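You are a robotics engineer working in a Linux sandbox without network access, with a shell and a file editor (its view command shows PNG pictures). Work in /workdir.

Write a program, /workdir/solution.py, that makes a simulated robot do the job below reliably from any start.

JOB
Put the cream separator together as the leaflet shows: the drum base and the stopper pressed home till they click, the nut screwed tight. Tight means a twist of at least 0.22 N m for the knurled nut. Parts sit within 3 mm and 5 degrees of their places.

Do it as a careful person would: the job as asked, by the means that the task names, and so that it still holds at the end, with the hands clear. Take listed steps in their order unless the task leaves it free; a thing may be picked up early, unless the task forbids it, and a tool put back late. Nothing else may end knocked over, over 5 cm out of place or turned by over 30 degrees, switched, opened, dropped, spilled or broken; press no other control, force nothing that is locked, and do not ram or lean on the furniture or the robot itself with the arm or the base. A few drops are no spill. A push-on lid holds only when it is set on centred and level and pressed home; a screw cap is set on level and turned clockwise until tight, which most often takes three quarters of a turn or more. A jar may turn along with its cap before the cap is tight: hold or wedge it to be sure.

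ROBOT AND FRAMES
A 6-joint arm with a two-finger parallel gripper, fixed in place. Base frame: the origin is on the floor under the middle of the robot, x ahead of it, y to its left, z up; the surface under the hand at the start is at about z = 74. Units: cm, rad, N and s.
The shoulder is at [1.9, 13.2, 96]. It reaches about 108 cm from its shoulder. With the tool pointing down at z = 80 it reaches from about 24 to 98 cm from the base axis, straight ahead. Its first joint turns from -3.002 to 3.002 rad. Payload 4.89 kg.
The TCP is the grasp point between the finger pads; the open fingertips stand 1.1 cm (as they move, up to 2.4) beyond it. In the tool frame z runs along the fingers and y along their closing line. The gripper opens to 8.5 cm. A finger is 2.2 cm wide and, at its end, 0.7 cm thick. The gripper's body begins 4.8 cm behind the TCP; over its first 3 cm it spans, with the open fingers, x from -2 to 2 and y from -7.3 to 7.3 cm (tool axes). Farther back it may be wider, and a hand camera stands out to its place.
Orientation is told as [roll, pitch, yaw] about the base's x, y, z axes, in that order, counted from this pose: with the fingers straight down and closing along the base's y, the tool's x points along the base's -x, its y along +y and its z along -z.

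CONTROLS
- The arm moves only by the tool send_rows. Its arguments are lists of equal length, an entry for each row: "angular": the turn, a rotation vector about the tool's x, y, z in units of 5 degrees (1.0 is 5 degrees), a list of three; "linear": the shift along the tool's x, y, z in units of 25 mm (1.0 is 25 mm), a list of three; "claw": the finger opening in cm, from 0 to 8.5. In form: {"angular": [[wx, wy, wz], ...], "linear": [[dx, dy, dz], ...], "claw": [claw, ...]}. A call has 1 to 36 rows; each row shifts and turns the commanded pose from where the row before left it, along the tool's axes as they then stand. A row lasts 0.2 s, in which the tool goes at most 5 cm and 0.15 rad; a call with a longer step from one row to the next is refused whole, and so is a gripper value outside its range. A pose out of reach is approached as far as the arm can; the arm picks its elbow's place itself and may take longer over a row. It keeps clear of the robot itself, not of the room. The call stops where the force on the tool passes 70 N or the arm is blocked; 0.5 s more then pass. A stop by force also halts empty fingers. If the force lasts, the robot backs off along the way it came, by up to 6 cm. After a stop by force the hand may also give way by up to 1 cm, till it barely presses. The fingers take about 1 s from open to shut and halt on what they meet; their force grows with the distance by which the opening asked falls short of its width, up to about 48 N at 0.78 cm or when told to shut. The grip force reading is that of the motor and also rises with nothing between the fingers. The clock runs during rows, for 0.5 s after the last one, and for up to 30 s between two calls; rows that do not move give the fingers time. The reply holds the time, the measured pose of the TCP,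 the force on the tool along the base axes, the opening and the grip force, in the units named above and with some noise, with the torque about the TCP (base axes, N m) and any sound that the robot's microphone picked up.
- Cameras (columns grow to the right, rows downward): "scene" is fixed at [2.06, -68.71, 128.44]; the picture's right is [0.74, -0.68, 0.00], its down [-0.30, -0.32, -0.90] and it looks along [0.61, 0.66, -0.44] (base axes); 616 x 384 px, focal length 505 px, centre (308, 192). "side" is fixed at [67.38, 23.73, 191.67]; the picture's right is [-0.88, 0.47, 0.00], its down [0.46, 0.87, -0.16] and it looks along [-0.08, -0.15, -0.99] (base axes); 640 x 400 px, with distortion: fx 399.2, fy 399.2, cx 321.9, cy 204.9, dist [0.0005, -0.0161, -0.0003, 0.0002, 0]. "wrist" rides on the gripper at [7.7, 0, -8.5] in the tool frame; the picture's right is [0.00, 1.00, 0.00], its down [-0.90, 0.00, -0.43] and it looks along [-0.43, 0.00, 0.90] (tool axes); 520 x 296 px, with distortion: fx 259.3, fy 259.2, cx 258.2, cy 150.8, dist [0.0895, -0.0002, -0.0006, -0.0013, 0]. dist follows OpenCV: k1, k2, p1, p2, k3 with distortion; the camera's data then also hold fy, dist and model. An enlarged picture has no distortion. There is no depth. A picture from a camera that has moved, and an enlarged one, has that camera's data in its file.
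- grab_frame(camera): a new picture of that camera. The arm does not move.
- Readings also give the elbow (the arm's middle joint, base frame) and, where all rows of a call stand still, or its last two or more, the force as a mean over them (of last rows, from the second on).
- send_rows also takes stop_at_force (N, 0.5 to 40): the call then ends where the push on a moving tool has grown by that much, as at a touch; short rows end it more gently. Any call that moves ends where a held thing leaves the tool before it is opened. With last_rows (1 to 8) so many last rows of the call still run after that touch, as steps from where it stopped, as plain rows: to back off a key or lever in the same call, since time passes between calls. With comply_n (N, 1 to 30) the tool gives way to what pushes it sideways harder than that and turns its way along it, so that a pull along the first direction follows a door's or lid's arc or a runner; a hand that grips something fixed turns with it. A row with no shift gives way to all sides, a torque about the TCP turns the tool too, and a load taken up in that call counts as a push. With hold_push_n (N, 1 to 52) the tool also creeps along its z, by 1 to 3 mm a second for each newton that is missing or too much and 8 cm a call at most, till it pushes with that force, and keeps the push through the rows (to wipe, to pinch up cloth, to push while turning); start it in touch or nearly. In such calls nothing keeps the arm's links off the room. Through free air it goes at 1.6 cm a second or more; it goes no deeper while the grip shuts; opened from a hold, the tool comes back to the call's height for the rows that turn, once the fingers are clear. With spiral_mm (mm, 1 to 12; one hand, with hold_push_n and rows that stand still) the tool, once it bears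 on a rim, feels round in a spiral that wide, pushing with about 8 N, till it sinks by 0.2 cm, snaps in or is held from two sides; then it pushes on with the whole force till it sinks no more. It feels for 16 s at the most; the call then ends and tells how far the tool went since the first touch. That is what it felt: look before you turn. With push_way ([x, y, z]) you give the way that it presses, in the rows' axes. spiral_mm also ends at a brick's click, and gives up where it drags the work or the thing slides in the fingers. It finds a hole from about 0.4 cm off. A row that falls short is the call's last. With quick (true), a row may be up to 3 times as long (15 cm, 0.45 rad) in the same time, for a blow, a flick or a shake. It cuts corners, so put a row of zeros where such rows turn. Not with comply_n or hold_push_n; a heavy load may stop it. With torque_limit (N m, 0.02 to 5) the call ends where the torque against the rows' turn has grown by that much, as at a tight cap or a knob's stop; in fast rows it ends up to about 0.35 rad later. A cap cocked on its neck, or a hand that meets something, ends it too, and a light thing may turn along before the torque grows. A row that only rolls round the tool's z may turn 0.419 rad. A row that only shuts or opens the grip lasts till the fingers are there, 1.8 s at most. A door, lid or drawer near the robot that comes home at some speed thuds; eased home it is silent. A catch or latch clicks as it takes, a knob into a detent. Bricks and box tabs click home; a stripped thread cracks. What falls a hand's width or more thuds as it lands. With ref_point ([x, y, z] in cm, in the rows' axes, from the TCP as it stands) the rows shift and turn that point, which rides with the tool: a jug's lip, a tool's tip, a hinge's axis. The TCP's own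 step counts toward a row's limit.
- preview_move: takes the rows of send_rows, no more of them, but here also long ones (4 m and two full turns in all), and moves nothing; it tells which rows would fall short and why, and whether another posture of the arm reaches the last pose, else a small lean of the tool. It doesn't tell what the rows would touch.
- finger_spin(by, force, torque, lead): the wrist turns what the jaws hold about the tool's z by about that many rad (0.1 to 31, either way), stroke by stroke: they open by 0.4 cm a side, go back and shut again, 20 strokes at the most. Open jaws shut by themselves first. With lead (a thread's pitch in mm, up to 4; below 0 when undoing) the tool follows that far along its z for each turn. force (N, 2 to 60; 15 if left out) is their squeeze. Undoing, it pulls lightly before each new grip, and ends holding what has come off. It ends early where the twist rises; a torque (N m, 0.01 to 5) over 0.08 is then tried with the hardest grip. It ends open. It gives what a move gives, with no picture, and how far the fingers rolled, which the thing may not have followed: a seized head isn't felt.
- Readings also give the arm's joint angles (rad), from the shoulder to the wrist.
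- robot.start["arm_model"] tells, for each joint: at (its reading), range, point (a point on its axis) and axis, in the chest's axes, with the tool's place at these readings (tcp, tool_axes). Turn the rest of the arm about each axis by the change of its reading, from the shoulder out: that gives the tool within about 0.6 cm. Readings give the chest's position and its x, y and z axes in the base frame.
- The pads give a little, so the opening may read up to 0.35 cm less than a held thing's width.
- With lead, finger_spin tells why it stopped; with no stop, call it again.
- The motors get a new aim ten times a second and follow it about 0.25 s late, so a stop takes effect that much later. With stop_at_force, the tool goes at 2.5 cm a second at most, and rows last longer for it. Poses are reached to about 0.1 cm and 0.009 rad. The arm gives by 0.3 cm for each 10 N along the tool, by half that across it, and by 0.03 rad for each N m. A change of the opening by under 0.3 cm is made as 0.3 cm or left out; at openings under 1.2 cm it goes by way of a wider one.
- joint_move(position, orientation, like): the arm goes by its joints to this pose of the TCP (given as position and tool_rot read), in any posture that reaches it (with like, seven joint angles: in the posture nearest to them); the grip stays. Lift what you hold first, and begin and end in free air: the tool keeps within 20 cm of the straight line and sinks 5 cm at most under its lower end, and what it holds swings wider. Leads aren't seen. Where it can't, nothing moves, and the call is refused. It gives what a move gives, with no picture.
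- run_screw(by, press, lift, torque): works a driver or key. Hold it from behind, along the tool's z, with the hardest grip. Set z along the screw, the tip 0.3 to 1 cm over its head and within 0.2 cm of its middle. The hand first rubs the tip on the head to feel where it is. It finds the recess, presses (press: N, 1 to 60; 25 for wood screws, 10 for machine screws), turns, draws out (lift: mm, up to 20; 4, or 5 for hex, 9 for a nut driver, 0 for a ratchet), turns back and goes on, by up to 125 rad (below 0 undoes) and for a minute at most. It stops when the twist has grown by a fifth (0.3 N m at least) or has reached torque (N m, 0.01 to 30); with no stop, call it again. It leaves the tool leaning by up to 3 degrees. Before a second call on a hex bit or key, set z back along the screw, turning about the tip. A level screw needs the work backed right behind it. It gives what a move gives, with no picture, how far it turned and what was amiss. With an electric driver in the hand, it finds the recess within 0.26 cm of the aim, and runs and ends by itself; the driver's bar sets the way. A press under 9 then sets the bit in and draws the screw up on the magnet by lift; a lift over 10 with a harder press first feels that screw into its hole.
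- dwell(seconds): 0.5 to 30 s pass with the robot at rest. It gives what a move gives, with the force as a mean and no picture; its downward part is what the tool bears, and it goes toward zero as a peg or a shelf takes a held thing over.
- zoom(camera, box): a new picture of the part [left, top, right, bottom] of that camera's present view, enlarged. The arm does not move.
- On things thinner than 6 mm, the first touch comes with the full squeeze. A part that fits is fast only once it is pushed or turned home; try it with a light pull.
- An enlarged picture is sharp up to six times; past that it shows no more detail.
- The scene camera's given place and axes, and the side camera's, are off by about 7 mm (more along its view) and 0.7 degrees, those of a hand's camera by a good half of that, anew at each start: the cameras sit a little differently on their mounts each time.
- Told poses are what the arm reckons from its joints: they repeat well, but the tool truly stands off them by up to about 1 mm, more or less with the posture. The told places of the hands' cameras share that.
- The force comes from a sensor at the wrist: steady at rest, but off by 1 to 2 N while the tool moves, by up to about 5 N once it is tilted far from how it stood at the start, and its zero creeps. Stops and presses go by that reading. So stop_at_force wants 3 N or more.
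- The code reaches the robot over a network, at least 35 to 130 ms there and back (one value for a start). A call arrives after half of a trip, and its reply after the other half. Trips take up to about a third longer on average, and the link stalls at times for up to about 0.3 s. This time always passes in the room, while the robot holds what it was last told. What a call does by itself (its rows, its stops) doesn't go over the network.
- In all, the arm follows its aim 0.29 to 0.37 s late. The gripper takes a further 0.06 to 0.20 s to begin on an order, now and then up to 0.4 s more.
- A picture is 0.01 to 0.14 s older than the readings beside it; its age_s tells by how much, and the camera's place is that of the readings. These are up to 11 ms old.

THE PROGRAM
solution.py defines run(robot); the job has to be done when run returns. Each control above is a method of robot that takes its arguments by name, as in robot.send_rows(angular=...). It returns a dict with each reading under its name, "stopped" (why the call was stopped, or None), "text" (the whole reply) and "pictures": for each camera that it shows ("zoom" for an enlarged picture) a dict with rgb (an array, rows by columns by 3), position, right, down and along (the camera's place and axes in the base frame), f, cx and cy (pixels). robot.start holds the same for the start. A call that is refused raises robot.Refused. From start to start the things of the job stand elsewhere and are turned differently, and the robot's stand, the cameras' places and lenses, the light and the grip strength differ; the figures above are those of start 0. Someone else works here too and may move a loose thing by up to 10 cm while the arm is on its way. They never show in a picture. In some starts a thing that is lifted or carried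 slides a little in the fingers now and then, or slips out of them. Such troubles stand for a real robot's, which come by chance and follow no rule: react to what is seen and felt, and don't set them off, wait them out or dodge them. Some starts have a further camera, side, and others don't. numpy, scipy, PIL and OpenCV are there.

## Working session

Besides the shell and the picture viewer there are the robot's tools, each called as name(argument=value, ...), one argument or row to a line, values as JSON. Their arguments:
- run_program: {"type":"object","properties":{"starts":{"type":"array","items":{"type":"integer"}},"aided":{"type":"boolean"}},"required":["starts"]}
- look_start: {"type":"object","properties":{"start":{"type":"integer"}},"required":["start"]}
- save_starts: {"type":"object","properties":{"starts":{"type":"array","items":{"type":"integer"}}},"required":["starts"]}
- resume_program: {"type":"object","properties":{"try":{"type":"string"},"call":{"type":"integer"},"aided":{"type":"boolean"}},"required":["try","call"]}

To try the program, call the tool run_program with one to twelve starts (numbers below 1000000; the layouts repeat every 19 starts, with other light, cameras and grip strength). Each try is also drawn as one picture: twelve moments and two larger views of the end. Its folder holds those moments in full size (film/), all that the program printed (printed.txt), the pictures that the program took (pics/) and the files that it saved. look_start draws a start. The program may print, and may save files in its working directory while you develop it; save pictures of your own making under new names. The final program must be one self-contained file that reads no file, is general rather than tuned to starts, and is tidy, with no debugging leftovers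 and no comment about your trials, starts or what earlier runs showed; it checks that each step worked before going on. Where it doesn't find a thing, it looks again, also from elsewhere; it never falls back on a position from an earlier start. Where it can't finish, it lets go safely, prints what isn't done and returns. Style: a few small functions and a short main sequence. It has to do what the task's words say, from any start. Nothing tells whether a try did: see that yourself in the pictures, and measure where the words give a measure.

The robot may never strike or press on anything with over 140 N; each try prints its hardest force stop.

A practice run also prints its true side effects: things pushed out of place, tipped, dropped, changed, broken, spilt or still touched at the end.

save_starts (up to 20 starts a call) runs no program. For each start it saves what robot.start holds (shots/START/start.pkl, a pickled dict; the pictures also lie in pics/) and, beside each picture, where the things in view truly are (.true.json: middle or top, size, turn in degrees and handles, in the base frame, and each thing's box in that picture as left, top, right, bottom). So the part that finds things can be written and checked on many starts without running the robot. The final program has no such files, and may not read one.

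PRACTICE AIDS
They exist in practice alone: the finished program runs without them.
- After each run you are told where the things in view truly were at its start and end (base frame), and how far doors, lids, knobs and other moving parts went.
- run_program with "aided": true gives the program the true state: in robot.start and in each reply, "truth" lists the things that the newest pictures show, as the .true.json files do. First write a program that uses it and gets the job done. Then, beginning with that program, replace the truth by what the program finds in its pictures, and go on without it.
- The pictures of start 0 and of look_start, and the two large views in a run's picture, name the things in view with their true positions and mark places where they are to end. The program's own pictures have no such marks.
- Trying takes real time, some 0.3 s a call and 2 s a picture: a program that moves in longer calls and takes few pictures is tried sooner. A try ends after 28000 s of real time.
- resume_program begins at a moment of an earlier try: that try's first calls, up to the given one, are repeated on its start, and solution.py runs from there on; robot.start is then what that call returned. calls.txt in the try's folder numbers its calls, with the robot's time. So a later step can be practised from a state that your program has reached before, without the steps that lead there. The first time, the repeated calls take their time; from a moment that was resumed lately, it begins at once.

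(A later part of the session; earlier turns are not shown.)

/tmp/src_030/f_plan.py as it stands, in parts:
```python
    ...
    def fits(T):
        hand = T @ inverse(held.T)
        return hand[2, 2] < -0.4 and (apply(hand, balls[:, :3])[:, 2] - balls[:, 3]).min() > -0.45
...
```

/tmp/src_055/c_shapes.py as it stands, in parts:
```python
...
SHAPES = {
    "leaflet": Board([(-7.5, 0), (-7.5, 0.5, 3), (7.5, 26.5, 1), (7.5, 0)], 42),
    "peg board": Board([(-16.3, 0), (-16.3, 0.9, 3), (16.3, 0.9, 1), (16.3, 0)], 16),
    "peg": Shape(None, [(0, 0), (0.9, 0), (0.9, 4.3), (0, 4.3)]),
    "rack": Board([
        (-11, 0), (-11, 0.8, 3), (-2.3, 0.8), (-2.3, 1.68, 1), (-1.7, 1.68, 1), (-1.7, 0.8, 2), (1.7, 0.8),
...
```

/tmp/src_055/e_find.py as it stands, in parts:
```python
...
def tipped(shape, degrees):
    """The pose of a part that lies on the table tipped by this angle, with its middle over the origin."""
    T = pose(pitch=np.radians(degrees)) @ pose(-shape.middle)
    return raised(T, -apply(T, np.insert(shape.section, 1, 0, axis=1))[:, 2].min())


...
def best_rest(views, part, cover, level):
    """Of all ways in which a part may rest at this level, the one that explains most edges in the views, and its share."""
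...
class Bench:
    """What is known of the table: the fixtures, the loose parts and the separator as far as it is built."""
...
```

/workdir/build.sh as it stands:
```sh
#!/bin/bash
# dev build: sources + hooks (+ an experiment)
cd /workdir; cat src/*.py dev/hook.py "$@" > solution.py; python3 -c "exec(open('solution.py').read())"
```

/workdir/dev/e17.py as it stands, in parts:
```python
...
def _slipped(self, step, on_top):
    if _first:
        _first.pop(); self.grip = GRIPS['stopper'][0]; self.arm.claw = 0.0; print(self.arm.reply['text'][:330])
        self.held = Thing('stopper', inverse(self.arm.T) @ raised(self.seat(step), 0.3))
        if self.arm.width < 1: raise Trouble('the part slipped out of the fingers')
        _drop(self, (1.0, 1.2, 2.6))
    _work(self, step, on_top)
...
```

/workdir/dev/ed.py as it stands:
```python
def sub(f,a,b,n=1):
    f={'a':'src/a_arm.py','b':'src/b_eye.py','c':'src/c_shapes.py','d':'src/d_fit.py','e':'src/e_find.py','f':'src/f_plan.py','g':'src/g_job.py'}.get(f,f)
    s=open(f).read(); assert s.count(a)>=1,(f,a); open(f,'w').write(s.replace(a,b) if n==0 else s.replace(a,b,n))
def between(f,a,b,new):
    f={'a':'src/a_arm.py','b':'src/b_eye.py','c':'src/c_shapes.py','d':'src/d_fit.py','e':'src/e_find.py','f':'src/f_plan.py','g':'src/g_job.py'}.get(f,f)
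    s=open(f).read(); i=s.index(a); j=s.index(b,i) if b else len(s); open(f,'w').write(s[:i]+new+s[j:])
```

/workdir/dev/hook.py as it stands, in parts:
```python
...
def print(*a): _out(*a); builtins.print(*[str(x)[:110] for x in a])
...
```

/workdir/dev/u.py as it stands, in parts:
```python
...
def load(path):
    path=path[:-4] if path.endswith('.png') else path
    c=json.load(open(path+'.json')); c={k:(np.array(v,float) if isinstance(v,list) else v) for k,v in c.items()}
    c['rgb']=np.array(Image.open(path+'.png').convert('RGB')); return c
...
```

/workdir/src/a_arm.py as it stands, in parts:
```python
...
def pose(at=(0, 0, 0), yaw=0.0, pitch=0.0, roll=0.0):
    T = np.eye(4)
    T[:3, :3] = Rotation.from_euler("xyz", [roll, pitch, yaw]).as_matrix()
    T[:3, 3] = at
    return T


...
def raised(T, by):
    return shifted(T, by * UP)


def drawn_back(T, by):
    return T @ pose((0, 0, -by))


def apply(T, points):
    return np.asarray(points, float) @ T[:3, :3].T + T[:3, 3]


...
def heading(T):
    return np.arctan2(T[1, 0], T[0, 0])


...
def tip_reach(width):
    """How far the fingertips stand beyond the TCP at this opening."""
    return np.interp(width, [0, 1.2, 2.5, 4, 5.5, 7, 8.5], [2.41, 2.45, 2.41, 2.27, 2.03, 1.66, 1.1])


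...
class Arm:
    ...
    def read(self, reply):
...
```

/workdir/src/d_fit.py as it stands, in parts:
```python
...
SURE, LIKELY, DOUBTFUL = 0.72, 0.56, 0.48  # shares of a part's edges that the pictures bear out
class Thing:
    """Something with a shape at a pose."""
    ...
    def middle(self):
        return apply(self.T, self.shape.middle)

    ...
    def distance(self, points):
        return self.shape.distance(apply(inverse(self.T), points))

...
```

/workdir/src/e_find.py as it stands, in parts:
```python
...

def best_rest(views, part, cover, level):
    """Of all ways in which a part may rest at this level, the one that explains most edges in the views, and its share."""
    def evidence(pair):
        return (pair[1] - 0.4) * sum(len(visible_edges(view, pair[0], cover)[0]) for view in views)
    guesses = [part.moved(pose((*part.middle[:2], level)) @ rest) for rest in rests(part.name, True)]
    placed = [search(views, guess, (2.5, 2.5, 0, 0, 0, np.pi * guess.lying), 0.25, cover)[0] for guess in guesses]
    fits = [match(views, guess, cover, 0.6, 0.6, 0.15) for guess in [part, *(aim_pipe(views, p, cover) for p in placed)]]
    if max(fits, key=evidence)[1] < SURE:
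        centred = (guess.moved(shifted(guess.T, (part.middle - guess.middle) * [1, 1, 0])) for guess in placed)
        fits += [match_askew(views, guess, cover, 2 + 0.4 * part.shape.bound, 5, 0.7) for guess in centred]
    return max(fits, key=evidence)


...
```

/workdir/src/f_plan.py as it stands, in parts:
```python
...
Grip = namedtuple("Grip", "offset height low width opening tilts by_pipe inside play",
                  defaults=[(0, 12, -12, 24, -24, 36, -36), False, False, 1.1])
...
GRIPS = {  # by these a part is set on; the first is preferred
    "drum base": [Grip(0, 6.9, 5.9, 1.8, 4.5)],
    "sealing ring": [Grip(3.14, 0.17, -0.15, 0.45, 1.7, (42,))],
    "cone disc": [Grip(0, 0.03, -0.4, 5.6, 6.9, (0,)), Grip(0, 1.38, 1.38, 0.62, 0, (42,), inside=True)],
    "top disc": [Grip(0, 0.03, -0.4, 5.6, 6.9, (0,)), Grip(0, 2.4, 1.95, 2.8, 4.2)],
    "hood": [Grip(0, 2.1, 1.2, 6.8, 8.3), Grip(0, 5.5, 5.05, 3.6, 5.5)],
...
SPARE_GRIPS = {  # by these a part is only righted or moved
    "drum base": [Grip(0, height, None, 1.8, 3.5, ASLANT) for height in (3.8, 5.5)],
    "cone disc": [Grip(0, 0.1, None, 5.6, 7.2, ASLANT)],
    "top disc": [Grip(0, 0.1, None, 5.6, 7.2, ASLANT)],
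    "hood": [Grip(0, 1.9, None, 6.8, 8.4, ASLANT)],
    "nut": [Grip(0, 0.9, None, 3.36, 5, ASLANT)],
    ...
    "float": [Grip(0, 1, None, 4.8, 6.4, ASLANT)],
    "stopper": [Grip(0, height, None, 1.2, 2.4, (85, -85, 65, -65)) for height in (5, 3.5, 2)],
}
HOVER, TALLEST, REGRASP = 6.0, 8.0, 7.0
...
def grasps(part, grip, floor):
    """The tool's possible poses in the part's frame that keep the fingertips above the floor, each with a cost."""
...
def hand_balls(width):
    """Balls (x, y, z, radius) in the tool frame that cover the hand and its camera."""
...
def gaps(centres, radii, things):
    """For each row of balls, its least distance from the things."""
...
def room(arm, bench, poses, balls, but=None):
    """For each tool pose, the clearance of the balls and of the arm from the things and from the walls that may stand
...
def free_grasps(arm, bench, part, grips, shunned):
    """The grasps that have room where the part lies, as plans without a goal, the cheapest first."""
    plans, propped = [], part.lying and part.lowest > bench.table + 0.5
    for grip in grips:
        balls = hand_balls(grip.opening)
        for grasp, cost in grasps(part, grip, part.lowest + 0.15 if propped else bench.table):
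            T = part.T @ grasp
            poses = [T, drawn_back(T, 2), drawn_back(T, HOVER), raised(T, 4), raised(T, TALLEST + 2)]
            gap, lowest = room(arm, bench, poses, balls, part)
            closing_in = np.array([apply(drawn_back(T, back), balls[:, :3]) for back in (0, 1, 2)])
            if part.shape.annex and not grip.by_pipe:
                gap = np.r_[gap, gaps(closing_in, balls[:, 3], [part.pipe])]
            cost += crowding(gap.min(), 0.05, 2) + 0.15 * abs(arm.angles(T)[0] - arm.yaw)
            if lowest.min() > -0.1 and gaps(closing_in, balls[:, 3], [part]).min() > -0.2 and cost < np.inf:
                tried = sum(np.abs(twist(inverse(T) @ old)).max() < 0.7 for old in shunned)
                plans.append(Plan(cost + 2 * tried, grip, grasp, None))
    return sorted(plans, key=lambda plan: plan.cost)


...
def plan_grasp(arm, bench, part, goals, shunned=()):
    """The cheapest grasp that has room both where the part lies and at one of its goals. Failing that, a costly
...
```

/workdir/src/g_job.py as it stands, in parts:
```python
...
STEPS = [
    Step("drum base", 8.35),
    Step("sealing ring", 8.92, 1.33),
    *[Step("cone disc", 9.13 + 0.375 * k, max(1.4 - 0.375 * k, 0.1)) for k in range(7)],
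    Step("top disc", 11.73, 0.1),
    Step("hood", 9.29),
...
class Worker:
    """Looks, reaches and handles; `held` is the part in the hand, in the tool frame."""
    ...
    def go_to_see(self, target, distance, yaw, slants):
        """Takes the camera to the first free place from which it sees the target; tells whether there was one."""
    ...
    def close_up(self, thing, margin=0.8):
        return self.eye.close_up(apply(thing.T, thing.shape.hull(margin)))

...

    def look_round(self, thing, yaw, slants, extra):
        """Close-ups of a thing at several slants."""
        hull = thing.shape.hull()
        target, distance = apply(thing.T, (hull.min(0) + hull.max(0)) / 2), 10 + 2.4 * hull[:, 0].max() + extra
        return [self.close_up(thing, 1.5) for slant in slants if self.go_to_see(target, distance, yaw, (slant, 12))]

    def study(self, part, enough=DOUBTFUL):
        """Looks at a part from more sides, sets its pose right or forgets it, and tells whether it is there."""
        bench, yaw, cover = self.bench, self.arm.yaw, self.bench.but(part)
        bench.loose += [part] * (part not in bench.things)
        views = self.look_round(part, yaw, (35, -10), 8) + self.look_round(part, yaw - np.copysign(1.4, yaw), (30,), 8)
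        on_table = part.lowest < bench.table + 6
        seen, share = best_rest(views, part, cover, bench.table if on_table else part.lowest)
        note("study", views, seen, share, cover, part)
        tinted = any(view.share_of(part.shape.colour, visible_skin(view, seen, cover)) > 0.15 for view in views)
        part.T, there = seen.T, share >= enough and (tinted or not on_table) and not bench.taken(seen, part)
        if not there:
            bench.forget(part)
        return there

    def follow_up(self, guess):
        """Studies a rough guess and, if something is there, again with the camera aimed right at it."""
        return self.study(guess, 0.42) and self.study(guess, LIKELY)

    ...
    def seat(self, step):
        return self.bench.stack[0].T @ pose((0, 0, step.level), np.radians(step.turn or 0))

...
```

View /workdir/runs/059_start132/film.png

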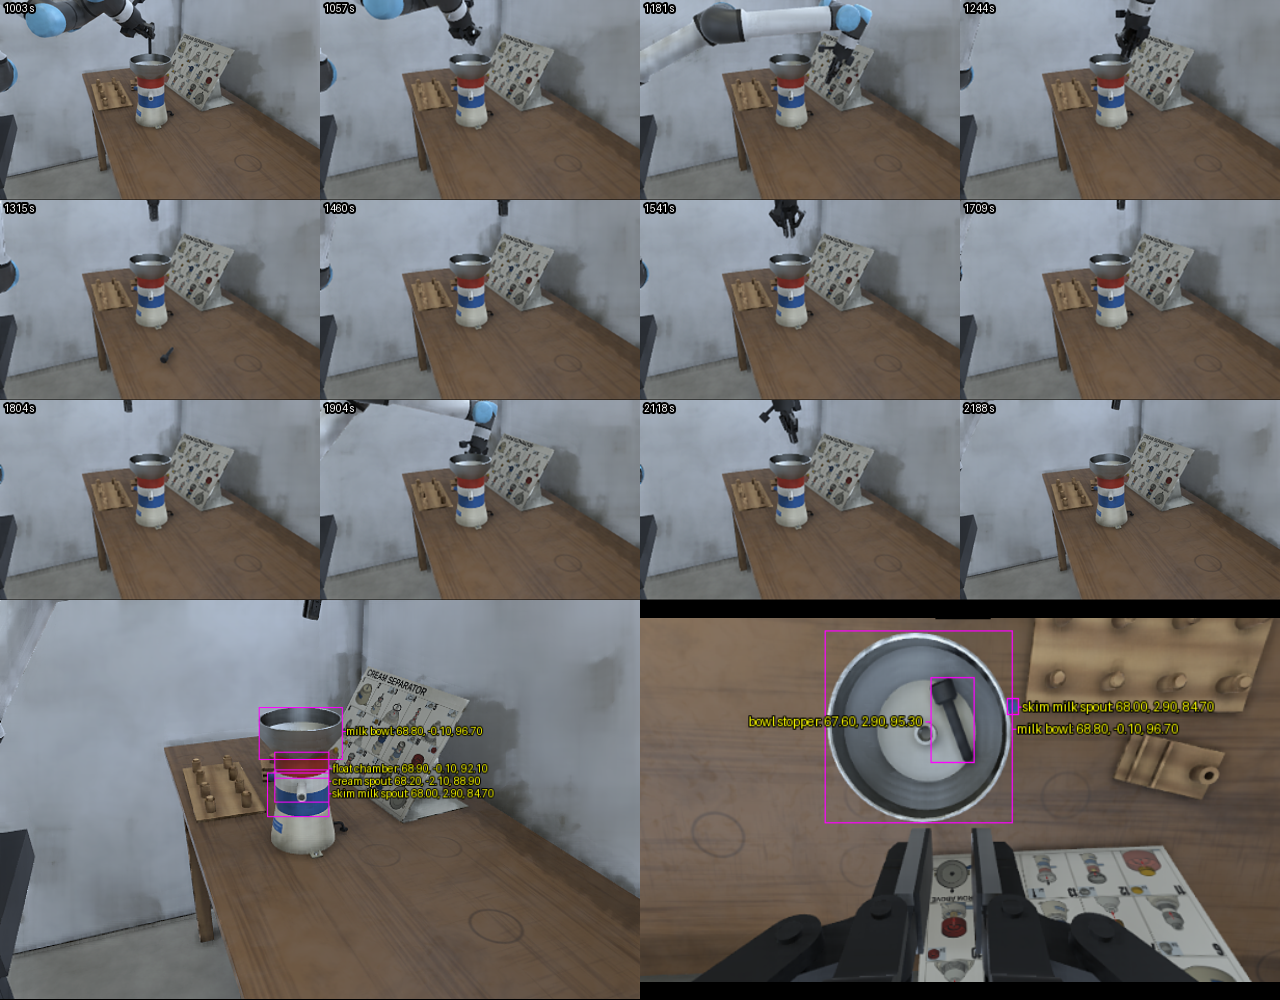

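```bash
cd /workdir && cat dev/c8.py; grep -n "stopper\|milk bowl" -A3 src/c_shapes.py; cat runs/059_start132/notes.txt | cut -c1-160 | head -32; ls /tmp/t*.py
```

```text
__name__='x'; exec(open('dev/dv.py').read())
def load_run(run):
    fs=sorted(glob.glob(f'/workdir/runs/{run}/pics/*_zoom.json'),key=lambda f:int(f.split('/')[-1].split('_')[0]))
    eye=NS(arm=NS(T=None,width=8.5),correction=np.eye(4),cast=np.zeros(3),WOOD=Eye.WOOD)
    st=pickle.load(open('/workdir/shots/0/start.pkl','rb')); mount=inverse(tool_pose(st['position'],*st['tool_rot'][::-1]))@camera_pose(st['pictures']['wrist'])
    nums=[int(f.split('/')[-1].split('_')[0]) for f in fs]
    def get(n,width=8.5):
        f=fs[nums.index(n)]; p=json.load(open(f)); p['rgb']=np.array(Image.open(f[:-4]+'png').convert('RGB')); eye.arm.T=camera_pose(p)@inverse(mount); eye.arm.width=width; return View(p,eye)
    import os
    cache=f'/workdir/runs/{run}/cal.pkl'
    if not os.path.exists(cache):
        out=[get(n) for n in nums[:32]]; ov=out[:2]; n=2
        while abs(out[n].f-out[2].f)<2: n+=1
        sv,cl=out[2:n],out[n:n+12]; b=Bench(74.)
        Eye.balance(eye,ov,b.spots(1,0)); b.measure_table(sv+ov); b.fixtures=find_leaflet(sv,b.table)
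        h=calibrate(eye,cl,find(sv,'housing',1,b.spots(TILE,2),b.fixtures)[0])
        pickle.dump((eye.correction,eye.cast,h.T),open(cache,'wb'))
    eye.correction,eye.cast,H=pickle.load(open(cache,'rb'))
    return get,nums,eye,Thing('housing',H)
def stack_to(h,name):
    k=[s.name for s in STEPS].index(name)
    return [h]+[Thing(s.name,h.T@pose((0,0,s.level),np.radians(s.turn or 0))) for s in STEPS[:k+1]]
143:    "milk bowl": Shape("pale", [
144-        (0, 0), (5, 0), (5.4, 1), (7.99, 3.9), (7.99, 6.99, 1), (7.62, 6.98, 1), (7.62, 4.02, 1), (5.18, 1.2, 1),
145-        (1.09, 1.2), (1.09, 2.81, 1), (0.75, 2.82, 1), (0.62, 2.6), (0.62, 0.5), (0, 0.5)]),
146:    "stopper": Shape("dark", [
147-        (0, 0), (0.37, 0, 1), (0.59, 0.22, 3), (0.59, 6.45), (1, 6.45, 1), (1.2, 6.65, 3), (1.2, 8.2, 1), (1, 8.4, 1),
148-        (0, 8.4)]),
149-}
corr [0.305, 0.4637, 0.9633, -0.0049, -0.006, 0.0053] housing [68.88, -0.01, 74.0, -0.0, -0.0, -0.0] loose 0 edges [-22.0, -69.0, 47.0, 69.0] t 1007.6
t: 1007.6
position: [67.63, -0.9, 102.24]
tool_rot: [-0.003, 0.97, -2.532]
force: [-1.2, -0.4, 1.9]
mean force: [-1.41, -0.59, 5.62]
wrist_torque: [-0.12, -0.04, -0.04]
width: 2.32
grip_force: 36.4
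joint angles: [-0.557, 0.183, 0.0, 2.142, 2.841, 0.707, 2.217]
elbow: [12.88, -3.51, 137.8]
joints allow a turn about the tool's z o
DROP
   trouble [t1017 F[-1.0, -0.8, 0.7] w0.00  ]
Going over it again, as the part slipped out of the fingers.
#2 inspect stopper 0.86 d [0.84, 1.22, -0.03] rot [0.0, 0.3, -0.0]
#3 sight stopper 0.96 d [0.04, 0.03, -0.02] rot [0.0, -0.0, -0.0]
#4 hold stopper 0.93 d [0.07, 0.12, -0.03] rot [0.5, -0.6, 0.0]
#5 hold stopper 0.93 d [0.01, -0.02, 0.03] rot [0.1, -0.1, 0.0]
DROP
   trouble [t1056 F[-0.6, -0.1, 0.1] w0.00  ]
Going over it again, as the part slipped out of the fingers.
#7 inspect stopper 0.31 d [-0.56, -0.41, 0.09] rot [-11.3, 13.3, 0.0]
#9 inspect stopper 0.24 d [-0.08, -0.44, -0.09] rot [-1.8, 1.7, -0.0]
#10 study stopper 0.21 d [-2.14, 0.41, 3.73] rot [-50.8, 65.3, 5.0]
#11 study stopper 0.24 d [-5.68, -0.91, -0.24] rot [-1.4, 75.5, -11.3]
#14 study stopper 0.21 d [-3.99, 4.91, 3.68] rot [-36.7, 126.4, -29.0]
#15 study stopper 0.32 d [0.44, -0.52, -0.58] rot [1.5, -4.8, 0.0]
#18 study stopper 0.07 d [0.12, 0.2, -0.34] rot [0.1, -9.5, -0.0]
#20 study stopper 0.29 d [2.78, 6.96, 0.23] rot [36.5, 37.4, -125.0]
#23 study stopper 0.56 d [-0.79, -5.57, 0.62] rot [-45.7, 76.2, 57.0]
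#26 study stopper 0.58 d [-0.02, 0.03, 0.06] rot [1.0, 2.3, 0.1]
/tmp/t.py
/tmp/t1.py
/tmp/t10.py
/tmp/t2.py
/tmp/t3.py
/tmp/t4.py
/tmp/t5.py
/tmp/t6.py
/tmp/t7.py
/tmp/t8.py
/tmp/t9.py
```

```bash
cd /workdir && sed -n 1,100p src/c_shapes.py
```

```text
# ---------------------------------------------------------------- the parts' shapes

class Shape:
    """A turned part. `outline` lists its section as (radius, height) from the foot; corners marked with a third
    number show as edges: 1 for a circle, 2 for the flank up to the next corner, 3 for both. `wires` are further
    straight edges, and `annex` is a shape that is fixed to it, with its pose."""

    CELL, PAD, SIDES = 0.025, 8, (-1, 1)

    def __init__(self, colour, outline, wires=(), annex=None):
        self.section = np.array([corner[:2] for corner in outline], float)
        marks = [corner[2] if len(corner) > 2 else 0 for corner in outline]
        self.circles = self.section[[m in (1, 3) for m in marks]]
        self.flanks = [self.section[i:i + 2] for i, m in enumerate(marks) if m in (2, 3)]
        self.colour, self.wires, self.annex = colour, wires, annex
        self.radius, self.height = np.abs(self.section).max(0)
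        self.middle, self.bound = np.array([0, 0, self.height / 2]), np.hypot(self.radius, self.height / 2)
        self.skin = np.concatenate([ring(r, z, int(6 + 3 * abs(r)))[0] for a, b in zip(self.section, self.section[1:])
                                    for r, z in np.linspace(a, b, int(np.linalg.norm(b - a) / 0.7) + 3)[1:-1]])
        self.corner = np.array([-self.radius, 0]) - self.PAD
        solid = np.zeros(np.int_((np.array([self.height, 2 * self.radius]) + 2 * self.PAD) / self.CELL), np.uint8)
        for side in self.SIDES:
            cv2.fillPoly(solid, [np.round((self.section * [side, 1] - self.corner) / self.CELL).astype(np.int32)], 1)
        outer, inner = (cv2.distanceTransform(mask, cv2.DIST_L2, 5) for mask in (1 - solid, solid))
        self.field = self.CELL * (outer - inner)

    def section_distance(self, across, height):
        rows, columns = (np.int_((value - low) / self.CELL + 0.5).clip(0, n - 1)
                         for value, low, n in zip((height, across), self.corner[::-1], self.field.shape))
        return self.field[rows, columns]

    def body_distance(self, points):
        return self.section_distance(np.hypot(points[..., 0], points[..., 1]), points[..., 2])

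    def distance(self, points):
        """Distance from the part's surface, below zero inside; the points are in the part's frame."""
        gap = self.body_distance(points)
        return np.minimum(gap, self.annex[0].distance(apply(inverse(self.annex[1]), points))) if self.annex else gap

    def hides(self, points, eye):
        """Which points the part covers, seen from the eye; all in the part's frame."""
        sight, length = unit(eye - points), np.linalg.norm(eye - points, axis=1)
        nearest = ((self.middle - points) * sight).sum(1)
        near = np.linalg.norm(points + nearest.clip(0, length)[:, None] * sight - self.middle, axis=1) < self.bound
        entry = np.maximum(nearest[near] - self.bound, 0.12)
        steps = (entry[:, None] + np.arange(0, 2 * self.bound, 0.1)).clip(0, length[near, None])
        near[near] = (self.body_distance(points[near, None] + sight[near, None] * steps[..., None]) < -0.06).any(1)
        if self.annex:
            back = inverse(self.annex[1])
            near |= self.annex[0].hides(apply(back, points), apply(back, eye))
        return near

    def edges(self, eye):
        """Points and tangents of the edges that show from the eye, in the part's frame."""
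        lines = [ring(r, z, int(np.clip(20 * r, 28, 90))) for r, z in self.circles]
        lines += [segment(*wire) for wire in self.wires]
        for (r0, z0), (r1, z1) in self.flanks:
            cosine = (r0 + (eye[2] - z0) * (r1 - r0) / (z1 - z0)) / max(np.hypot(*eye[:2]), 1e-6)
            for side in (-1, 1) if abs(cosine) < 0.95 else ():
                angle = np.arctan2(eye[1], eye[0]) + side * np.arccos(cosine)
                lines.append(segment(*[(r * np.cos(angle), r * np.sin(angle), z) for r, z in ((r0, z0), (r1, z1))]))
        if self.annex:
            annex, T = self.annex
            points, tangents = annex.edges(apply(inverse(T), eye))
            lines.append((apply(T, points), tangents @ T[:3, :3].T))
        points, tangents = (np.concatenate(column) for column in zip(*lines))
        shown = ~self.hides(points, eye)
        return points[shown], tangents[shown]

    def hull(self, margin=0.0):
        """Points round the part, in its frame."""
        points = [ring(r + margin, z, 12)[0] for r, z in self.section]
        return np.concatenate(points + ([apply(self.annex[1], self.annex[0].hull(margin))] if self.annex else []))


class Board(Shape):
    """Something with the same section (x, height) all across its width."""

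    SIDES = (1,)

    def __init__(self, outline, width, annex=None):
        super().__init__(None, outline, annex=annex)
        self.half = width / 2
        self.bound = np.hypot(self.bound, self.half)
        self.wires = [((x, -self.half, z), (x, self.half, z)) for x, z in self.circles]
        self.wires += [np.insert(flank, 1, y, axis=1) for flank in self.flanks for y in (-self.half, self.half)]
        self.circles = self.flanks = ()

    def body_distance(self, points):
        return np.maximum(self.section_distance(points[..., 0], points[..., 2]), np.abs(points[..., 1]) - self.half)


def ring(radius, z, count):
    angle = np.linspace(0, 2 * np.pi, count, endpoint=False)
    return (np.c_[radius * np.cos(angle), radius * np.sin(angle), np.full(count, z)],
            np.c_[-np.sin(angle), np.cos(angle), np.zeros(count)])
```

```bash
cd /workdir && cat > /tmp/t11.py <<'EOF'
exec(open('dev/c8.py').read())
log=pickle.load(open('runs/059_start132/fits.pkl','rb'))
st=[l for l in log if l[0]=='study' and l[5]>0.5]
for l in st: 
    s=Thing(l[1],l[2]); print(l[0],round(l[5],2),s.middle.round(2),'axis',s.T[:3,2].round(2),'lowest',round(s.lowest,2))
l=st[-1]; part=Thing(l[1],l[2]); cov=[Thing(*c) for c in l[4]]
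b=Bench(74.); b.edges=np.array([[47.,-69],[116,69]])
b.stack=[c for c in cov if c.shape.colour]; b.fixtures=[c for c in cov if not c.shape.colour]; b.loose=[part]
for c in b.stack[-2:]: print(c.name,c.T[:3,3].round(2))
s0=pickle.load(open('shots/0/start.pkl','rb'))
arm=Arm(NS(start=s0)); arm.shoulder=np.array([6.,0,96])
bowl=[c for c in cov if c.name=='milk bowl'][0]
print('penetration',bowl.distance(apply(part.T,part.shape.skin)).min())
def report(part):
  for grip in GRIPS['stopper']+SPARE_GRIPS['stopper']:
    balls=hand_balls(grip.opening); R=[]
    for grasp,cost in grasps(part,grip,part.lowest+0.15):
        T=part.T@grasp
        poses=[T,drawn_back(T,2),drawn_back(T,HOVER),raised(T,4),raised(T,TALLEST+2)]
        gap,low=room(arm,b,poses,balls,part)
        d=bowl.distance(apply(T,balls[:,:3]))-balls[:,3]
        R.append((round(gap.min(),2),gap.round(2).tolist(),balls[d.argmin()].round(1).tolist(),round(T[2,2],2),round(T[2,1],2)))
    R.sort(reverse=True); print(grip.height,grip.opening,len(R),R[:2])
report(part)
EOF
python3 /tmp/t11.py
```

```text
study 0.56 [69.77 -1.75 95.3 ] axis [0.4  0.91 0.1 ] lowest 94.31
study 0.58 [69.76 -1.73 95.37] axis [0.4  0.91 0.1 ] lowest 94.38
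study 0.72 [69.79 -1.76 95.34] axis [0.4  0.91 0.11] lowest 94.31
study 0.63 [ 65.63 -25.9   74.88] axis [-0.71 -0.69  0.11] lowest 73.85
study 0.55 [67.62  2.97 95.32] axis [-0.92 -0.38  0.11] lowest 94.29
study 0.63 [67.6   2.97 95.27] axis [-0.92 -0.37  0.11] lowest 94.26
float [ 6.888e+01 -1.000e-02  9.160e+01]
milk bowl [ 6.888e+01 -1.000e-02  9.327e+01]
penetration -0.175
7 3.7 20 [(np.float64(-0.18), [-0.18, 0.95, 2.79, 0.8, 3.0], [0.8, 2.2, 1.9, 0.4], np.float64(-0.97), np.float64(0.25)), (np.float64(-0.18), [-0.18, 0.95, 2.79, 0.8, 3.0], [-0.8, -2.2, 1.9, 0.4], np.float64(-0.97), np.float64(-0.25))]
5 2.4 8 [(np.float64(-0.5), [-0.5, 0.48, 3.0, 2.02, 3.0], [0.5, 1.9, 1.1, 0.6], np.float64(-0.97), np.float64(-0.25)), (np.float64(-0.5), [-0.5, 0.48, 3.0, 2.02, 3.0], [-0.5, -1.9, 1.1, 0.6], np.float64(-0.97), np.float64(0.25))]
3.5 2.4 8 [(np.float64(-0.57), [-0.57, 0.53, 3.0, 2.09, 3.0], [0.5, -1.9, 1.1, 0.6], np.float64(-0.97), np.float64(0.25)), (np.float64(-0.57), [-0.57, 0.53, 3.0, 2.09, 3.0], [-0.5, 1.9, 1.1, 0.6], np.float64(-0.97), np.float64(-0.25))]
2 2.4 4 [(np.float64(-0.68), [-0.68, 0.02, 1.64, 1.18, 3.0], [0.4, -4.2, -4.4, 1.7], np.float64(-1.0), np.float64(0.01)), (np.float64(-0.68), [-0.68, 0.02, 1.64, 1.18, 3.0], [-0.4, 4.2, -4.4, 1.7], np.float64(-1.0), np.float64(-0.01))]
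```

```bash
cd /workdir && cat > /tmp/e.py <<'EOF'
exec(open('dev/ed.py').read())
sub('f','''    for grip in grips:
        balls = hand_balls(grip.opening)
        for grasp, cost in grasps(part, grip, part.lowest + 0.15 if propped else bench.table):
''','''    for grip, floor in itertools.product(grips, part.lowest + np.array([0.15, 0.4, 0.7]) if propped else [bench.table]):
        balls = hand_balls(grip.opening)
        for grasp, cost in grasps(part, grip, floor):
''')
sub('g','''    def look_round(self, thing, yaw, slants, extra):
''','''    def look_round(self, thing, yaw, slants, extra, margin=1.5):
''')
sub('g','''        return [self.close_up(thing, 1.5) for slant in slants if self.go_to_see(target, distance, yaw, (slant, 12))]

    def study(self, part, enough=DOUBTFUL):
''','''        return [self.close_up(thing, margin) for slant in slants if self.go_to_see(target, distance, yaw, (slant, 12))]

    def study(self, part, enough=DOUBTFUL, margin=1.5):
''')
sub('g','''        views = self.look_round(part, yaw, (35, -10), 8) + self.look_round(part, yaw - np.copysign(1.4, yaw), (30,), 8)
''','''        views = self.look_round(part, yaw, (35, -10), 8, margin)
        views += self.look_round(part, yaw - np.copysign(1.4, yaw), (30,), 8, margin)
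''')
sub('g','''best_rest(views, part, cover, bench.table if on_table else part.lowest)''','''best_rest(views, part, cover, bench.table if on_table else part.lowest, margin + 1)''')
sub('g','''self.study(guess, 0.42) and''','''self.study(guess, 0.42, 3.5) and''')
sub('e','''def best_rest(views, part, cover, level):
    """Of all ways in which a part may rest at this level, the one that explains most edges in the views, and its share."""''','''def best_rest(views, part, cover, level, aside):
    """Of all ways in which a part may rest at this level, the one that explains most edges in the views, and its share."""''')
sub('e','''(2.5, 2.5, 0, 0, 0, np.pi * guess.lying)''','''(aside, aside, 0, 0, 0, np.pi * guess.lying)''')
EOF
python3 /tmp/e.py && ./build.sh && cat >> /tmp/t11.py <<'EOF'
import time
t=time.time()
goals=[pose(Worker.seat(NS(bench=b),STEPS[-1])[:3,3],heading(part.T)+k) for k in np.radians(range(0,360,30))]
def show(part):
    b.loose=[part]; p=plan_grasp(arm,b,part,goals)
    if p is None: return None
    T=part.T@p.grasp; tip=apply(T,(0,0,tip_reach(2)))
    return round(p.cost,1),p.grip.height,p.goal is not None,'tip z',round(tip[2],2),'tilt',round(T[2,2],2)
print(show(part),time.time()-t)
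H=b.stack[0].T[:3,3]
for r in (1.75,2.2,2.6,3.0):
  for along in (-0.6,0,0.6):
    out=[]
    for a in (0.5,2.5,4.5):
        T=pose(H+(0,0,20.42),a)@pose((along,r,0))@tipped(SHAPES['stopper'],84.6)
        out.append(show(Thing('stopper',T)))
    print(r,along,out)
EOF
sed -i 's/^report(part)/#report(part)/' /tmp/t11.py; python3 /tmp/t11.py | tail -14; grep -n "best_rest" dev/*.py | head
```

```text
penetration -0.175
None 0.3634052276611328
1.75 -0.6 [(np.float64(10.4), 2, False, 'tip z', np.float64(95.01), 'tilt', np.float64(-0.94)), (np.float64(10.4), 2, False, 'tip z', np.float64(95.01), 'tilt', np.float64(-0.94)), (np.float64(10.5), 2, False, 'tip z', np.float64(95.01), 'tilt', np.float64(-0.94))]
1.75 0 [(np.float64(12.6), 7, False, 'tip z', np.float64(95.23), 'tilt', np.float64(-1.0)), (np.float64(12.3), 7, False, 'tip z', np.float64(95.23), 'tilt', np.float64(-1.0)), (np.float64(12.4), 7, False, 'tip z', np.float64(95.23), 'tilt', np.float64(-1.0))]
1.75 0.6 [(np.float64(13.5), 7, False, 'tip z', np.float64(95.33), 'tilt', np.float64(-0.96)), (np.float64(13.2), 7, False, 'tip z', np.float64(95.33), 'tilt', np.float64(-0.96)), (np.float64(13.3), 7, False, 'tip z', np.float64(95.33), 'tilt', np.float64(-0.96))]
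2.2 -0.6 [None, None, None]
2.2 0 [(np.float64(13.0), 7, False, 'tip z', np.float64(95.33), 'tilt', np.float64(-0.96)), (np.float64(12.7), 7, False, 'tip z', np.float64(95.33), 'tilt', np.float64(-0.96)), (np.float64(12.9), 7, False, 'tip z', np.float64(95.33), 'tilt', np.float64(-0.96))]
2.2 0.6 [(np.float64(13.1), 7, False, 'tip z', np.float64(95.33), 'tilt', np.float64(-0.96)), (np.float64(12.8), 7, False, 'tip z', np.float64(95.33), 'tilt', np.float64(-0.96)), (np.float64(12.9), 7, False, 'tip z', np.float64(95.33), 'tilt', np.float64(-0.96))]
2.6 -0.6 [None, None, None]
2.6 0 [(np.float64(13.0), 7, False, 'tip z', np.float64(95.33), 'tilt', np.float64(-0.96)), (np.float64(12.7), 7, False, 'tip z', np.float64(95.33), 'tilt', np.float64(-0.96)), (np.float64(12.9), 7, False, 'tip z', np.float64(95.33), 'tilt', np.float64(-0.96))]
2.6 0.6 [(np.float64(13.7), 7, False, 'tip z', np.float64(95.33), 'tilt', np.float64(-0.96)), (np.float64(13.4), 7, False, 'tip z', np.float64(95.33), 'tilt', np.float64(-0.96)), (np.float64(13.5), 7, False, 'tip z', np.float64(95.33), 'tilt', np.float64(-0.96))]
3.0 -0.6 [None, None, None]
3.0 0 [(np.float64(13.5), 7, False, 'tip z', np.float64(95.33), 'tilt', np.float64(-0.96)), (np.float64(13.2), 7, False, 'tip z', np.float64(95.33), 'tilt', np.float64(-0.96)), (np.float64(13.4), 7, False, 'tip z', np.float64(95.33), 'tilt', np.float64(-0.96))]
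3.0 0.6 [None, None, None]
dev/c6.py:11:seen,share=best_rest(vs,g,b.things,b.table); print(ps(seen.T),share,b.taken(seen,None),time.time()-t)
```

```bash
cd /workdir && cat > /tmp/t12.py <<'EOF'
exec(open('/tmp/t11.py').read().split("import time")[0])
H=b.stack[0].T[:3,3]
cases=[part]+[Thing('stopper',pose(H+(0,0,20.42),0.5)@pose((al,r,0))@tipped(SHAPES['stopper'],84.6)) for r,al in ((1.75,0),(2.2,-.6),(2.2,.6),(2.6,-.6),(2.6,0),(3,-.6),(3,0),(3,.6))]
near=[bowl]
for op in (2.4,1.9):
  for h in (0.5,1.2,2,3.5,5,5.3):
    row=[]
    for p in cases:
        grip=Grip(0,h,None,1.2,op,(85,-85,65,-65,100,-100)); balls=hand_balls(op); best=(-9,)
        for fl in (0.15,0.4):
          for grasp,cost in grasps(p,grip,p.lowest+fl):
            T=p.T@grasp
            g=gaps(np.array([apply(P,balls[:,:3]) for P in (T,drawn_back(T,2))]),balls[:,3],near).min()
            best=max(best,(round(float(g),2),))
        row.append(best[0])
    print(op,h,row)
for op in (3.7,3.1):
    row=[]
    for p in cases:
        grip=GRIPS['stopper'][0]._replace(opening=op); balls=hand_balls(op); best=-9
        for fl in (0.15,0.4,.7):
          for grasp,cost in grasps(p,grip,p.lowest+fl):
            T=p.T@grasp
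            best=max(best,round(float(gaps(np.array([apply(P,balls[:,:3]) for P in (T,drawn_back(T,2))]),balls[:,3],near).min()),2))
        row.append(best)
    print('knob',op,row)
EOF
python3 /tmp/t12.py | tail -15
```

```text
penetration -0.175
2.4 0.5 [-1.22, -0.15, -0.77, -0.17, -1.05, -0.68, -1.25, -0.97, -0.62]
2.4 1.2 [-0.79, 0.26, -0.14, -0.11, -0.39, -0.25, -0.56, -0.55, -0.28]
2.4 2 [-0.45, -0.02, -0.1, -0.49, -0.21, -0.16, -0.48, -0.22, -0.2]
2.4 3.5 [-0.4, -0.47, -0.58, -0.51, -0.27, -0.4, -0.32, -0.29, -0.26]
2.4 5 [-0.39, -0.55, -0.55, -0.5, -0.38, -0.4, -0.36, -0.4, -0.3]
2.4 5.3 [-0.15, -0.27, -0.55, -0.38, -0.4, -0.39, -0.39, -0.38, -0.2]
1.9 0.5 [-1.02, -0.11, -0.6, -0.12, -0.87, -0.48, -1.07, -0.77, -0.43]
1.9 1.2 [-0.62, 0.25, 0.04, -0.01, -0.24, -0.18, -0.48, -0.37, -0.21]
1.9 2 [0.1, -0.0, 0.25, -0.44, 0.25, 0.08, 0.21, 0.25, -0.15]
1.9 3.5 [-0.32, -0.58, -0.4, -0.55, -0.24, -0.18, -0.15, -0.26, -0.22]
1.9 5 [-0.16, -0.5, -0.52, -0.32, -0.28, -0.33, -0.22, -0.3, -0.14]
1.9 5.3 [0.02, -0.3, -0.48, -0.35, -0.3, -0.36, -0.28, -0.23, -0.03]
knob 3.7 [0.03, 0.35, -0.0, 0.32, -0.05, 0.35, -0.03, 0.16, -0.12]
knob 3.1 [0.05, 0.55, 0.0, 0.51, 0.14, 0.55, 0.05, 0.36, 0.07]
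```

```bash
cd /workdir && cat > /tmp/e.py <<'EOF'
exec(open('dev/ed.py').read())
sub('f','''    "stopper": [Grip(0, height, None, 1.2, 2.4, (85, -85, 65, -65)) for height in (5, 3.5, 2)],
''','''    "stopper": [Grip(0, height, None, width, width + 0.7, (85, -85, 65, -65, 100, -100))
                for height, width in ((7.1, 2.38), (5.2, 1.2), (3.5, 1.2), (2, 1.2), (1.2, 1.2))],
''')
EOF
python3 /tmp/e.py && ./build.sh && python3 /tmp/t11.py | tail -13 | sed 's/np.float64//g' | cut -c1-170
sed -i 's/^_DROPS = .*/_DROPS = [(1.3, -0.9, 3.0)]/; s/_drop(self, (1.0, 1.2, 2.6))/_drop(self, (-1.2, 1.0, 3.0))/' dev/e17.py && ./build.sh dev/e17.py
```

```text
((11.2), 7.1, False, 'tip z', (95.31), 'tilt', (-0.93)) 0.6741561889648438
1.75 -0.6 [((10.3), 1.2, False, 'tip z', (95.01), 'tilt', (-0.94)), ((10.3), 1.2, False, 'tip z', (95.01), 'tilt', (-0.94)), ((10.4), 1.2, False, 'tip z', (95.01), 'tilt'
1.75 0 [((9.8), 7.1, False, 'tip z', (95.45), 'tilt', (-0.96)), ((9.8), 7.1, False, 'tip z', (95.45), 'tilt', (-0.96)), ((9.9), 7.1, False, 'tip z', (95.45), 'tilt', (-0.
1.75 0.6 [((10.0), 7.1, False, 'tip z', (95.45), 'tilt', (-0.96)), ((10.0), 7.1, False, 'tip z', (95.45), 'tilt', (-0.96)), ((10.1), 7.1, False, 'tip z', (95.45), 'tilt',
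2.2 -0.6 [((10.4), 7.1, False, 'tip z', (95.17), 'tilt', (-1.0)), ((10.4), 7.1, False, 'tip z', (95.17), 'tilt', (-1.0)), ((10.5), 7.1, False, 'tip z', (95.17), 'tilt', (
2.2 0 [((10.3), 7.1, False, 'tip z', (95.45), 'tilt', (-0.97)), ((10.3), 7.1, False, 'tip z', (95.45), 'tilt', (-0.97)), ((10.4), 7.1, False, 'tip z', (95.45), 'tilt', (-
2.2 0.6 [((10.6), 7.1, False, 'tip z', (95.45), 'tilt', (-0.96)), ((10.6), 7.1, False, 'tip z', (95.45), 'tilt', (-0.96)), ((10.7), 7.1, False, 'tip z', (95.45), 'tilt', 
2.6 -0.6 [((10.7), 7.1, False, 'tip z', (95.45), 'tilt', (-0.96)), ((10.7), 7.1, False, 'tip z', (95.45), 'tilt', (-0.96)), ((10.8), 7.1, False, 'tip z', (95.45), 'tilt',
2.6 0 [((10.5), 7.1, False, 'tip z', (95.45), 'tilt', (-0.97)), ((10.5), 7.1, False, 'tip z', (95.45), 'tilt', (-0.97)), ((10.6), 7.1, False, 'tip z', (95.45), 'tilt', (-
2.6 0.6 [((10.8), 7.1, False, 'tip z', (95.47), 'tilt', (-0.93)), ((10.8), 7.1, False, 'tip z', (95.47), 'tilt', (-0.93)), ((10.9), 7.1, False, 'tip z', (95.47), 'tilt', 
3.0 -0.6 [((10.9), 7.1, False, 'tip z', (95.2), 'tilt', (-0.97)), ((10.9), 7.1, False, 'tip z', (95.2), 'tilt', (-0.97)), ((11.0), 7.1, False, 'tip z', (95.2), 'tilt', (-
3.0 0 [((10.8), 7.1, False, 'tip z', (95.47), 'tilt', (-0.93)), ((10.8), 7.1, False, 'tip z', (95.47), 'tilt', (-0.93)), ((10.9), 7.1, False, 'tip z', (95.47), 'tilt', (-
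3.0 0.6 [((10.4), 5.2, False, 'tip z', (95.2), 'tilt', (-1.0)), ((10.4), 5.2, False, 'tip z', (95.2), 'tilt', (-1.0)), ((10.5), 5.2, False, 'tip z', (95.2), 'tilt', (-1.0
```

resume_program(
  try="055_start132",
  call=402,
)

```text
start 132: the program ran to its end; ended at 2938 s after 784 calls; force stops 0; side effects: none; picture: runs/060_start132/film.png
truly, at the start (base frame, cm): sealing ring middle [73.5, 34.4, 75.9], turned -103.0 degrees; cone disc middle [53.6, 43.5, 77.1], turned -92.0 degrees; cone disc middle [53.3, 35.0, 77.1], turned -92.0 degrees; cone disc middle [53.0, 26.5, 77.1], turned -92.0 degrees; cone disc middle [52.7, 18.0, 77.1], turned -92.0 degrees; cone disc middle [62.1, 43.2, 77.1], turned -92.0 degrees; cone disc middle [61.8, 34.7, 77.1], turned -92.0 degrees; cone disc middle [61.5, 26.2, 77.1], turned -92.0 degrees; top disc middle [61.2, 17.7, 77.5], turned -92.0 degrees; drum hood middle [57.8, 6.8, 77.0], turned -98.0 degrees; skim milk spout middle [59.8, -15.1, 76.9], turned -81.0 degrees; cream spout middle [56.7, -34.4, 76.1], turned 14.0 degrees; float chamber middle [74.4, -15.6, 75.9], turned -80.0 degrees; yellow float middle [91.8, -13.6, 74.8], turned -41.0 degrees; milk bowl middle [78.6, -36.5, 77.5], turned -115.0 degrees; drum base middle [81.2, 8.8, 77.9], turned -39.0 degrees
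truly, at the end (base frame, cm): skim milk spout middle [68.0, 2.9, 84.7], turned 109.0 degrees; cream spout middle [68.2, -2.1, 88.9], turned -110.0 degrees; float chamber middle [68.9, -0.1, 92.1], turned -79.0 degrees; milk bowl middle [68.8, -0.1, 96.7], turned -114.0 degrees; bowl stopper middle [73.9, -2.6, 98.3], turned 158.0 degrees
t: 1007.6
position: [67.63, -0.9, 102.24]
tool_rot: [-0.003, 0.97, -2.532]
force: [-1.2, -0.4, 1.9]
mean force
DROP
Going over it again, as the part slipped out of the fingers.
Going over it again, as the stopper is not to be seen.
Going over it again, as the stopper is not to be seen.
Going over it again, as the stopper is not to be seen.
Stopped, as the stopper is not to be seen. Not put on: stopper.
```

```bash
cd /workdir && cat runs/060_start132/notes.txt | cut -c1-160 | sed -n 12,60p
```

```text
joints allow a turn about the tool's z o
DROP
   trouble [t1017 F[-1.0, -0.4, 0.4] w0.00  ]
Going over it again, as the part slipped out of the fingers.
#2 inspect stopper 0.18 d [-0.57, -0.32, 0.11] rot [-7.6, 13.2, -0.0]
#4 inspect stopper 0.15 d [2.44, -1.81, 0.82] rot [-21.6, -5.8, -0.0]
#7 study stopper 0.26 d [-1.93, 0.97, 7.54] rot [-70.5, 137.4, 52.4]
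#9 study stopper 0.27 d [-4.22, -2.51, -0.34] rot [-63.2, 64.4, 71.7]
#12 study stopper 0.04 d [-1.19, -0.85, 0.01] rot [-9.1, 9.7, 0.0]
#13 study stopper 0.35 d [-5.56, 2.88, 0.23] rot [40.3, 71.8, -44.6]
#16 study stopper 0.04 d [0.06, 0.4, -0.18] rot [1.5, -8.4, 0.0]
#17 study stopper 0.33 d [-3.55, 1.42, 6.8] rot [-60.6, 136.2, 40.7]
#20 study stopper 0.23 d [5.96, -2.26, -2.77] rot [-43.5, -15.2, 143.3]
#22 study stopper 0.22 d [-0.14, -0.62, 0.43] rot [0.1, -6.3, 0.1]
#25 study stopper 0.46 d [2.75, 2.27, -1.56] rot [32.8, 54.0, -97.4]
#27 study stopper 0.33 d [-3.61, 1.55, 9.34] rot [-57.5, 136.9, 44.7]
#30 study stopper 0.28 d [6.82, -2.51, -2.78] rot [-50.7, -12.3, 138.5]
#32 study stopper 0.31 d [-0.09, 1.03, 7.41] rot [-59.3, 135.1, 44.8]
#33 study stopper 0.41 d [1.45, -1.99, -2.23] rot [-34.4, -20.6, 136.7]
#36 study stopper 0.21 d [-7.75, 5.05, 0.57] rot [5.4, 90.6, 8.9]
#39 study stopper 0.30 d [0.48, -0.48, 1.43] rot [19.4, 85.7, -27.4]
   trouble [t1487 F[1.4, -0.1, 0.1] w1.48  ]
Going over it again, as the stopper is not to be seen.
#41 inspect stopper 0.23 d [2.7, -2.84, 0.08] rot [-17.9, -18.2, 0.6]
#43 inspect stopper 0.21 d [-0.17, -1.26, 0.08] rot [0.7, 25.3, -0.8]
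#46 study stopper 0.28 d [-3.05, 0.92, 7.41] rot [-66.6, 136.0, 50.9]
#48 study stopper 0.24 d [-4.29, -2.43, -0.52] rot [-55.8, 63.2, 76.8]
#51 study stopper 0.05 d [0.86, -0.26, 0.48] rot [-6.2, -5.2, -0.0]
#53 study stopper 0.34 d [-6.57, 2.34, 1.34] rot [73.8, 54.9, -4.6]
#56 study stopper 0.20 d [-2.52, -4.42, 0.05] rot [-6.8, 86.2, 0.0]
#56 study stopper 0.00 d [0.0, 0.0, 0.0] rot [0.0, 0.0, 0.0]
#59 study stopper 0.29 d [5.17, 4.47, 0.9] rot [79.7, 49.7, -78.1]
#62 study stopper 0.22 d [-1.18, -1.66, 4.15] rot [155.9, -31.9, -71.5]
#65 study stopper 0.27 d [1.7, 2.1, -0.48] rot [54.3, 65.1, -81.4]
#67 study stopper 0.25 d [-4.38, 0.3, 0.48] rot [-47.0, 79.9, 45.7]
#70 study stopper 0.26 d [1.8, -2.07, 3.73] rot [46.5, 135.1, -5.1]
#72 study stopper 0.31 d [0.06, 1.11, 7.3] rot [-58.5, 134.4, 44.5]
#73 study stopper 0.34 d [1.56, -2.08, -2.48] rot [-34.2, -17.2, 137.9]
#76 study stopper 0.25 d [-5.63, 4.46, 6.95] rot [-28.1, 131.0, -17.6]
#79 study stopper 0.30 d [6.66, -2.94, 0.41] rot [-111.8, 30.5, 125.1]
   trouble [t1973 F[1.1, 0.2, -0.1] w1.48  ]
Going over it again, as the stopper is not to be seen.
#81 inspect stopper 0.29 d [-0.11, -0.18, 0.36] rot [2.9, 2.5, 0.0]
#83 inspect stopper 0.17 d [-0.13, -1.22, -0.09] rot [0.7, 25.9, -1.0]
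#86 study stopper 0.26 d [-6.01, -0.24, 0.52] rot [-50.5, 80.8, 48.8]
#89 study stopper 0.26 d [-5.19, -2.22, -0.3] rot [-64.6, 57.0, 65.6]
#92 study stopper 0.04 d [-0.07, -0.15, 0.66] rot [6.7, -7.8, 0.1]
#94 study stopper 0.24 d [-5.33, 2.77, 0.18] rot [50.0, 75.2, -44.7]
#97 study stopper 0.10 d [-1.14, 0.62, -0.26] rot [0.4, 7.0, 0.0]
```

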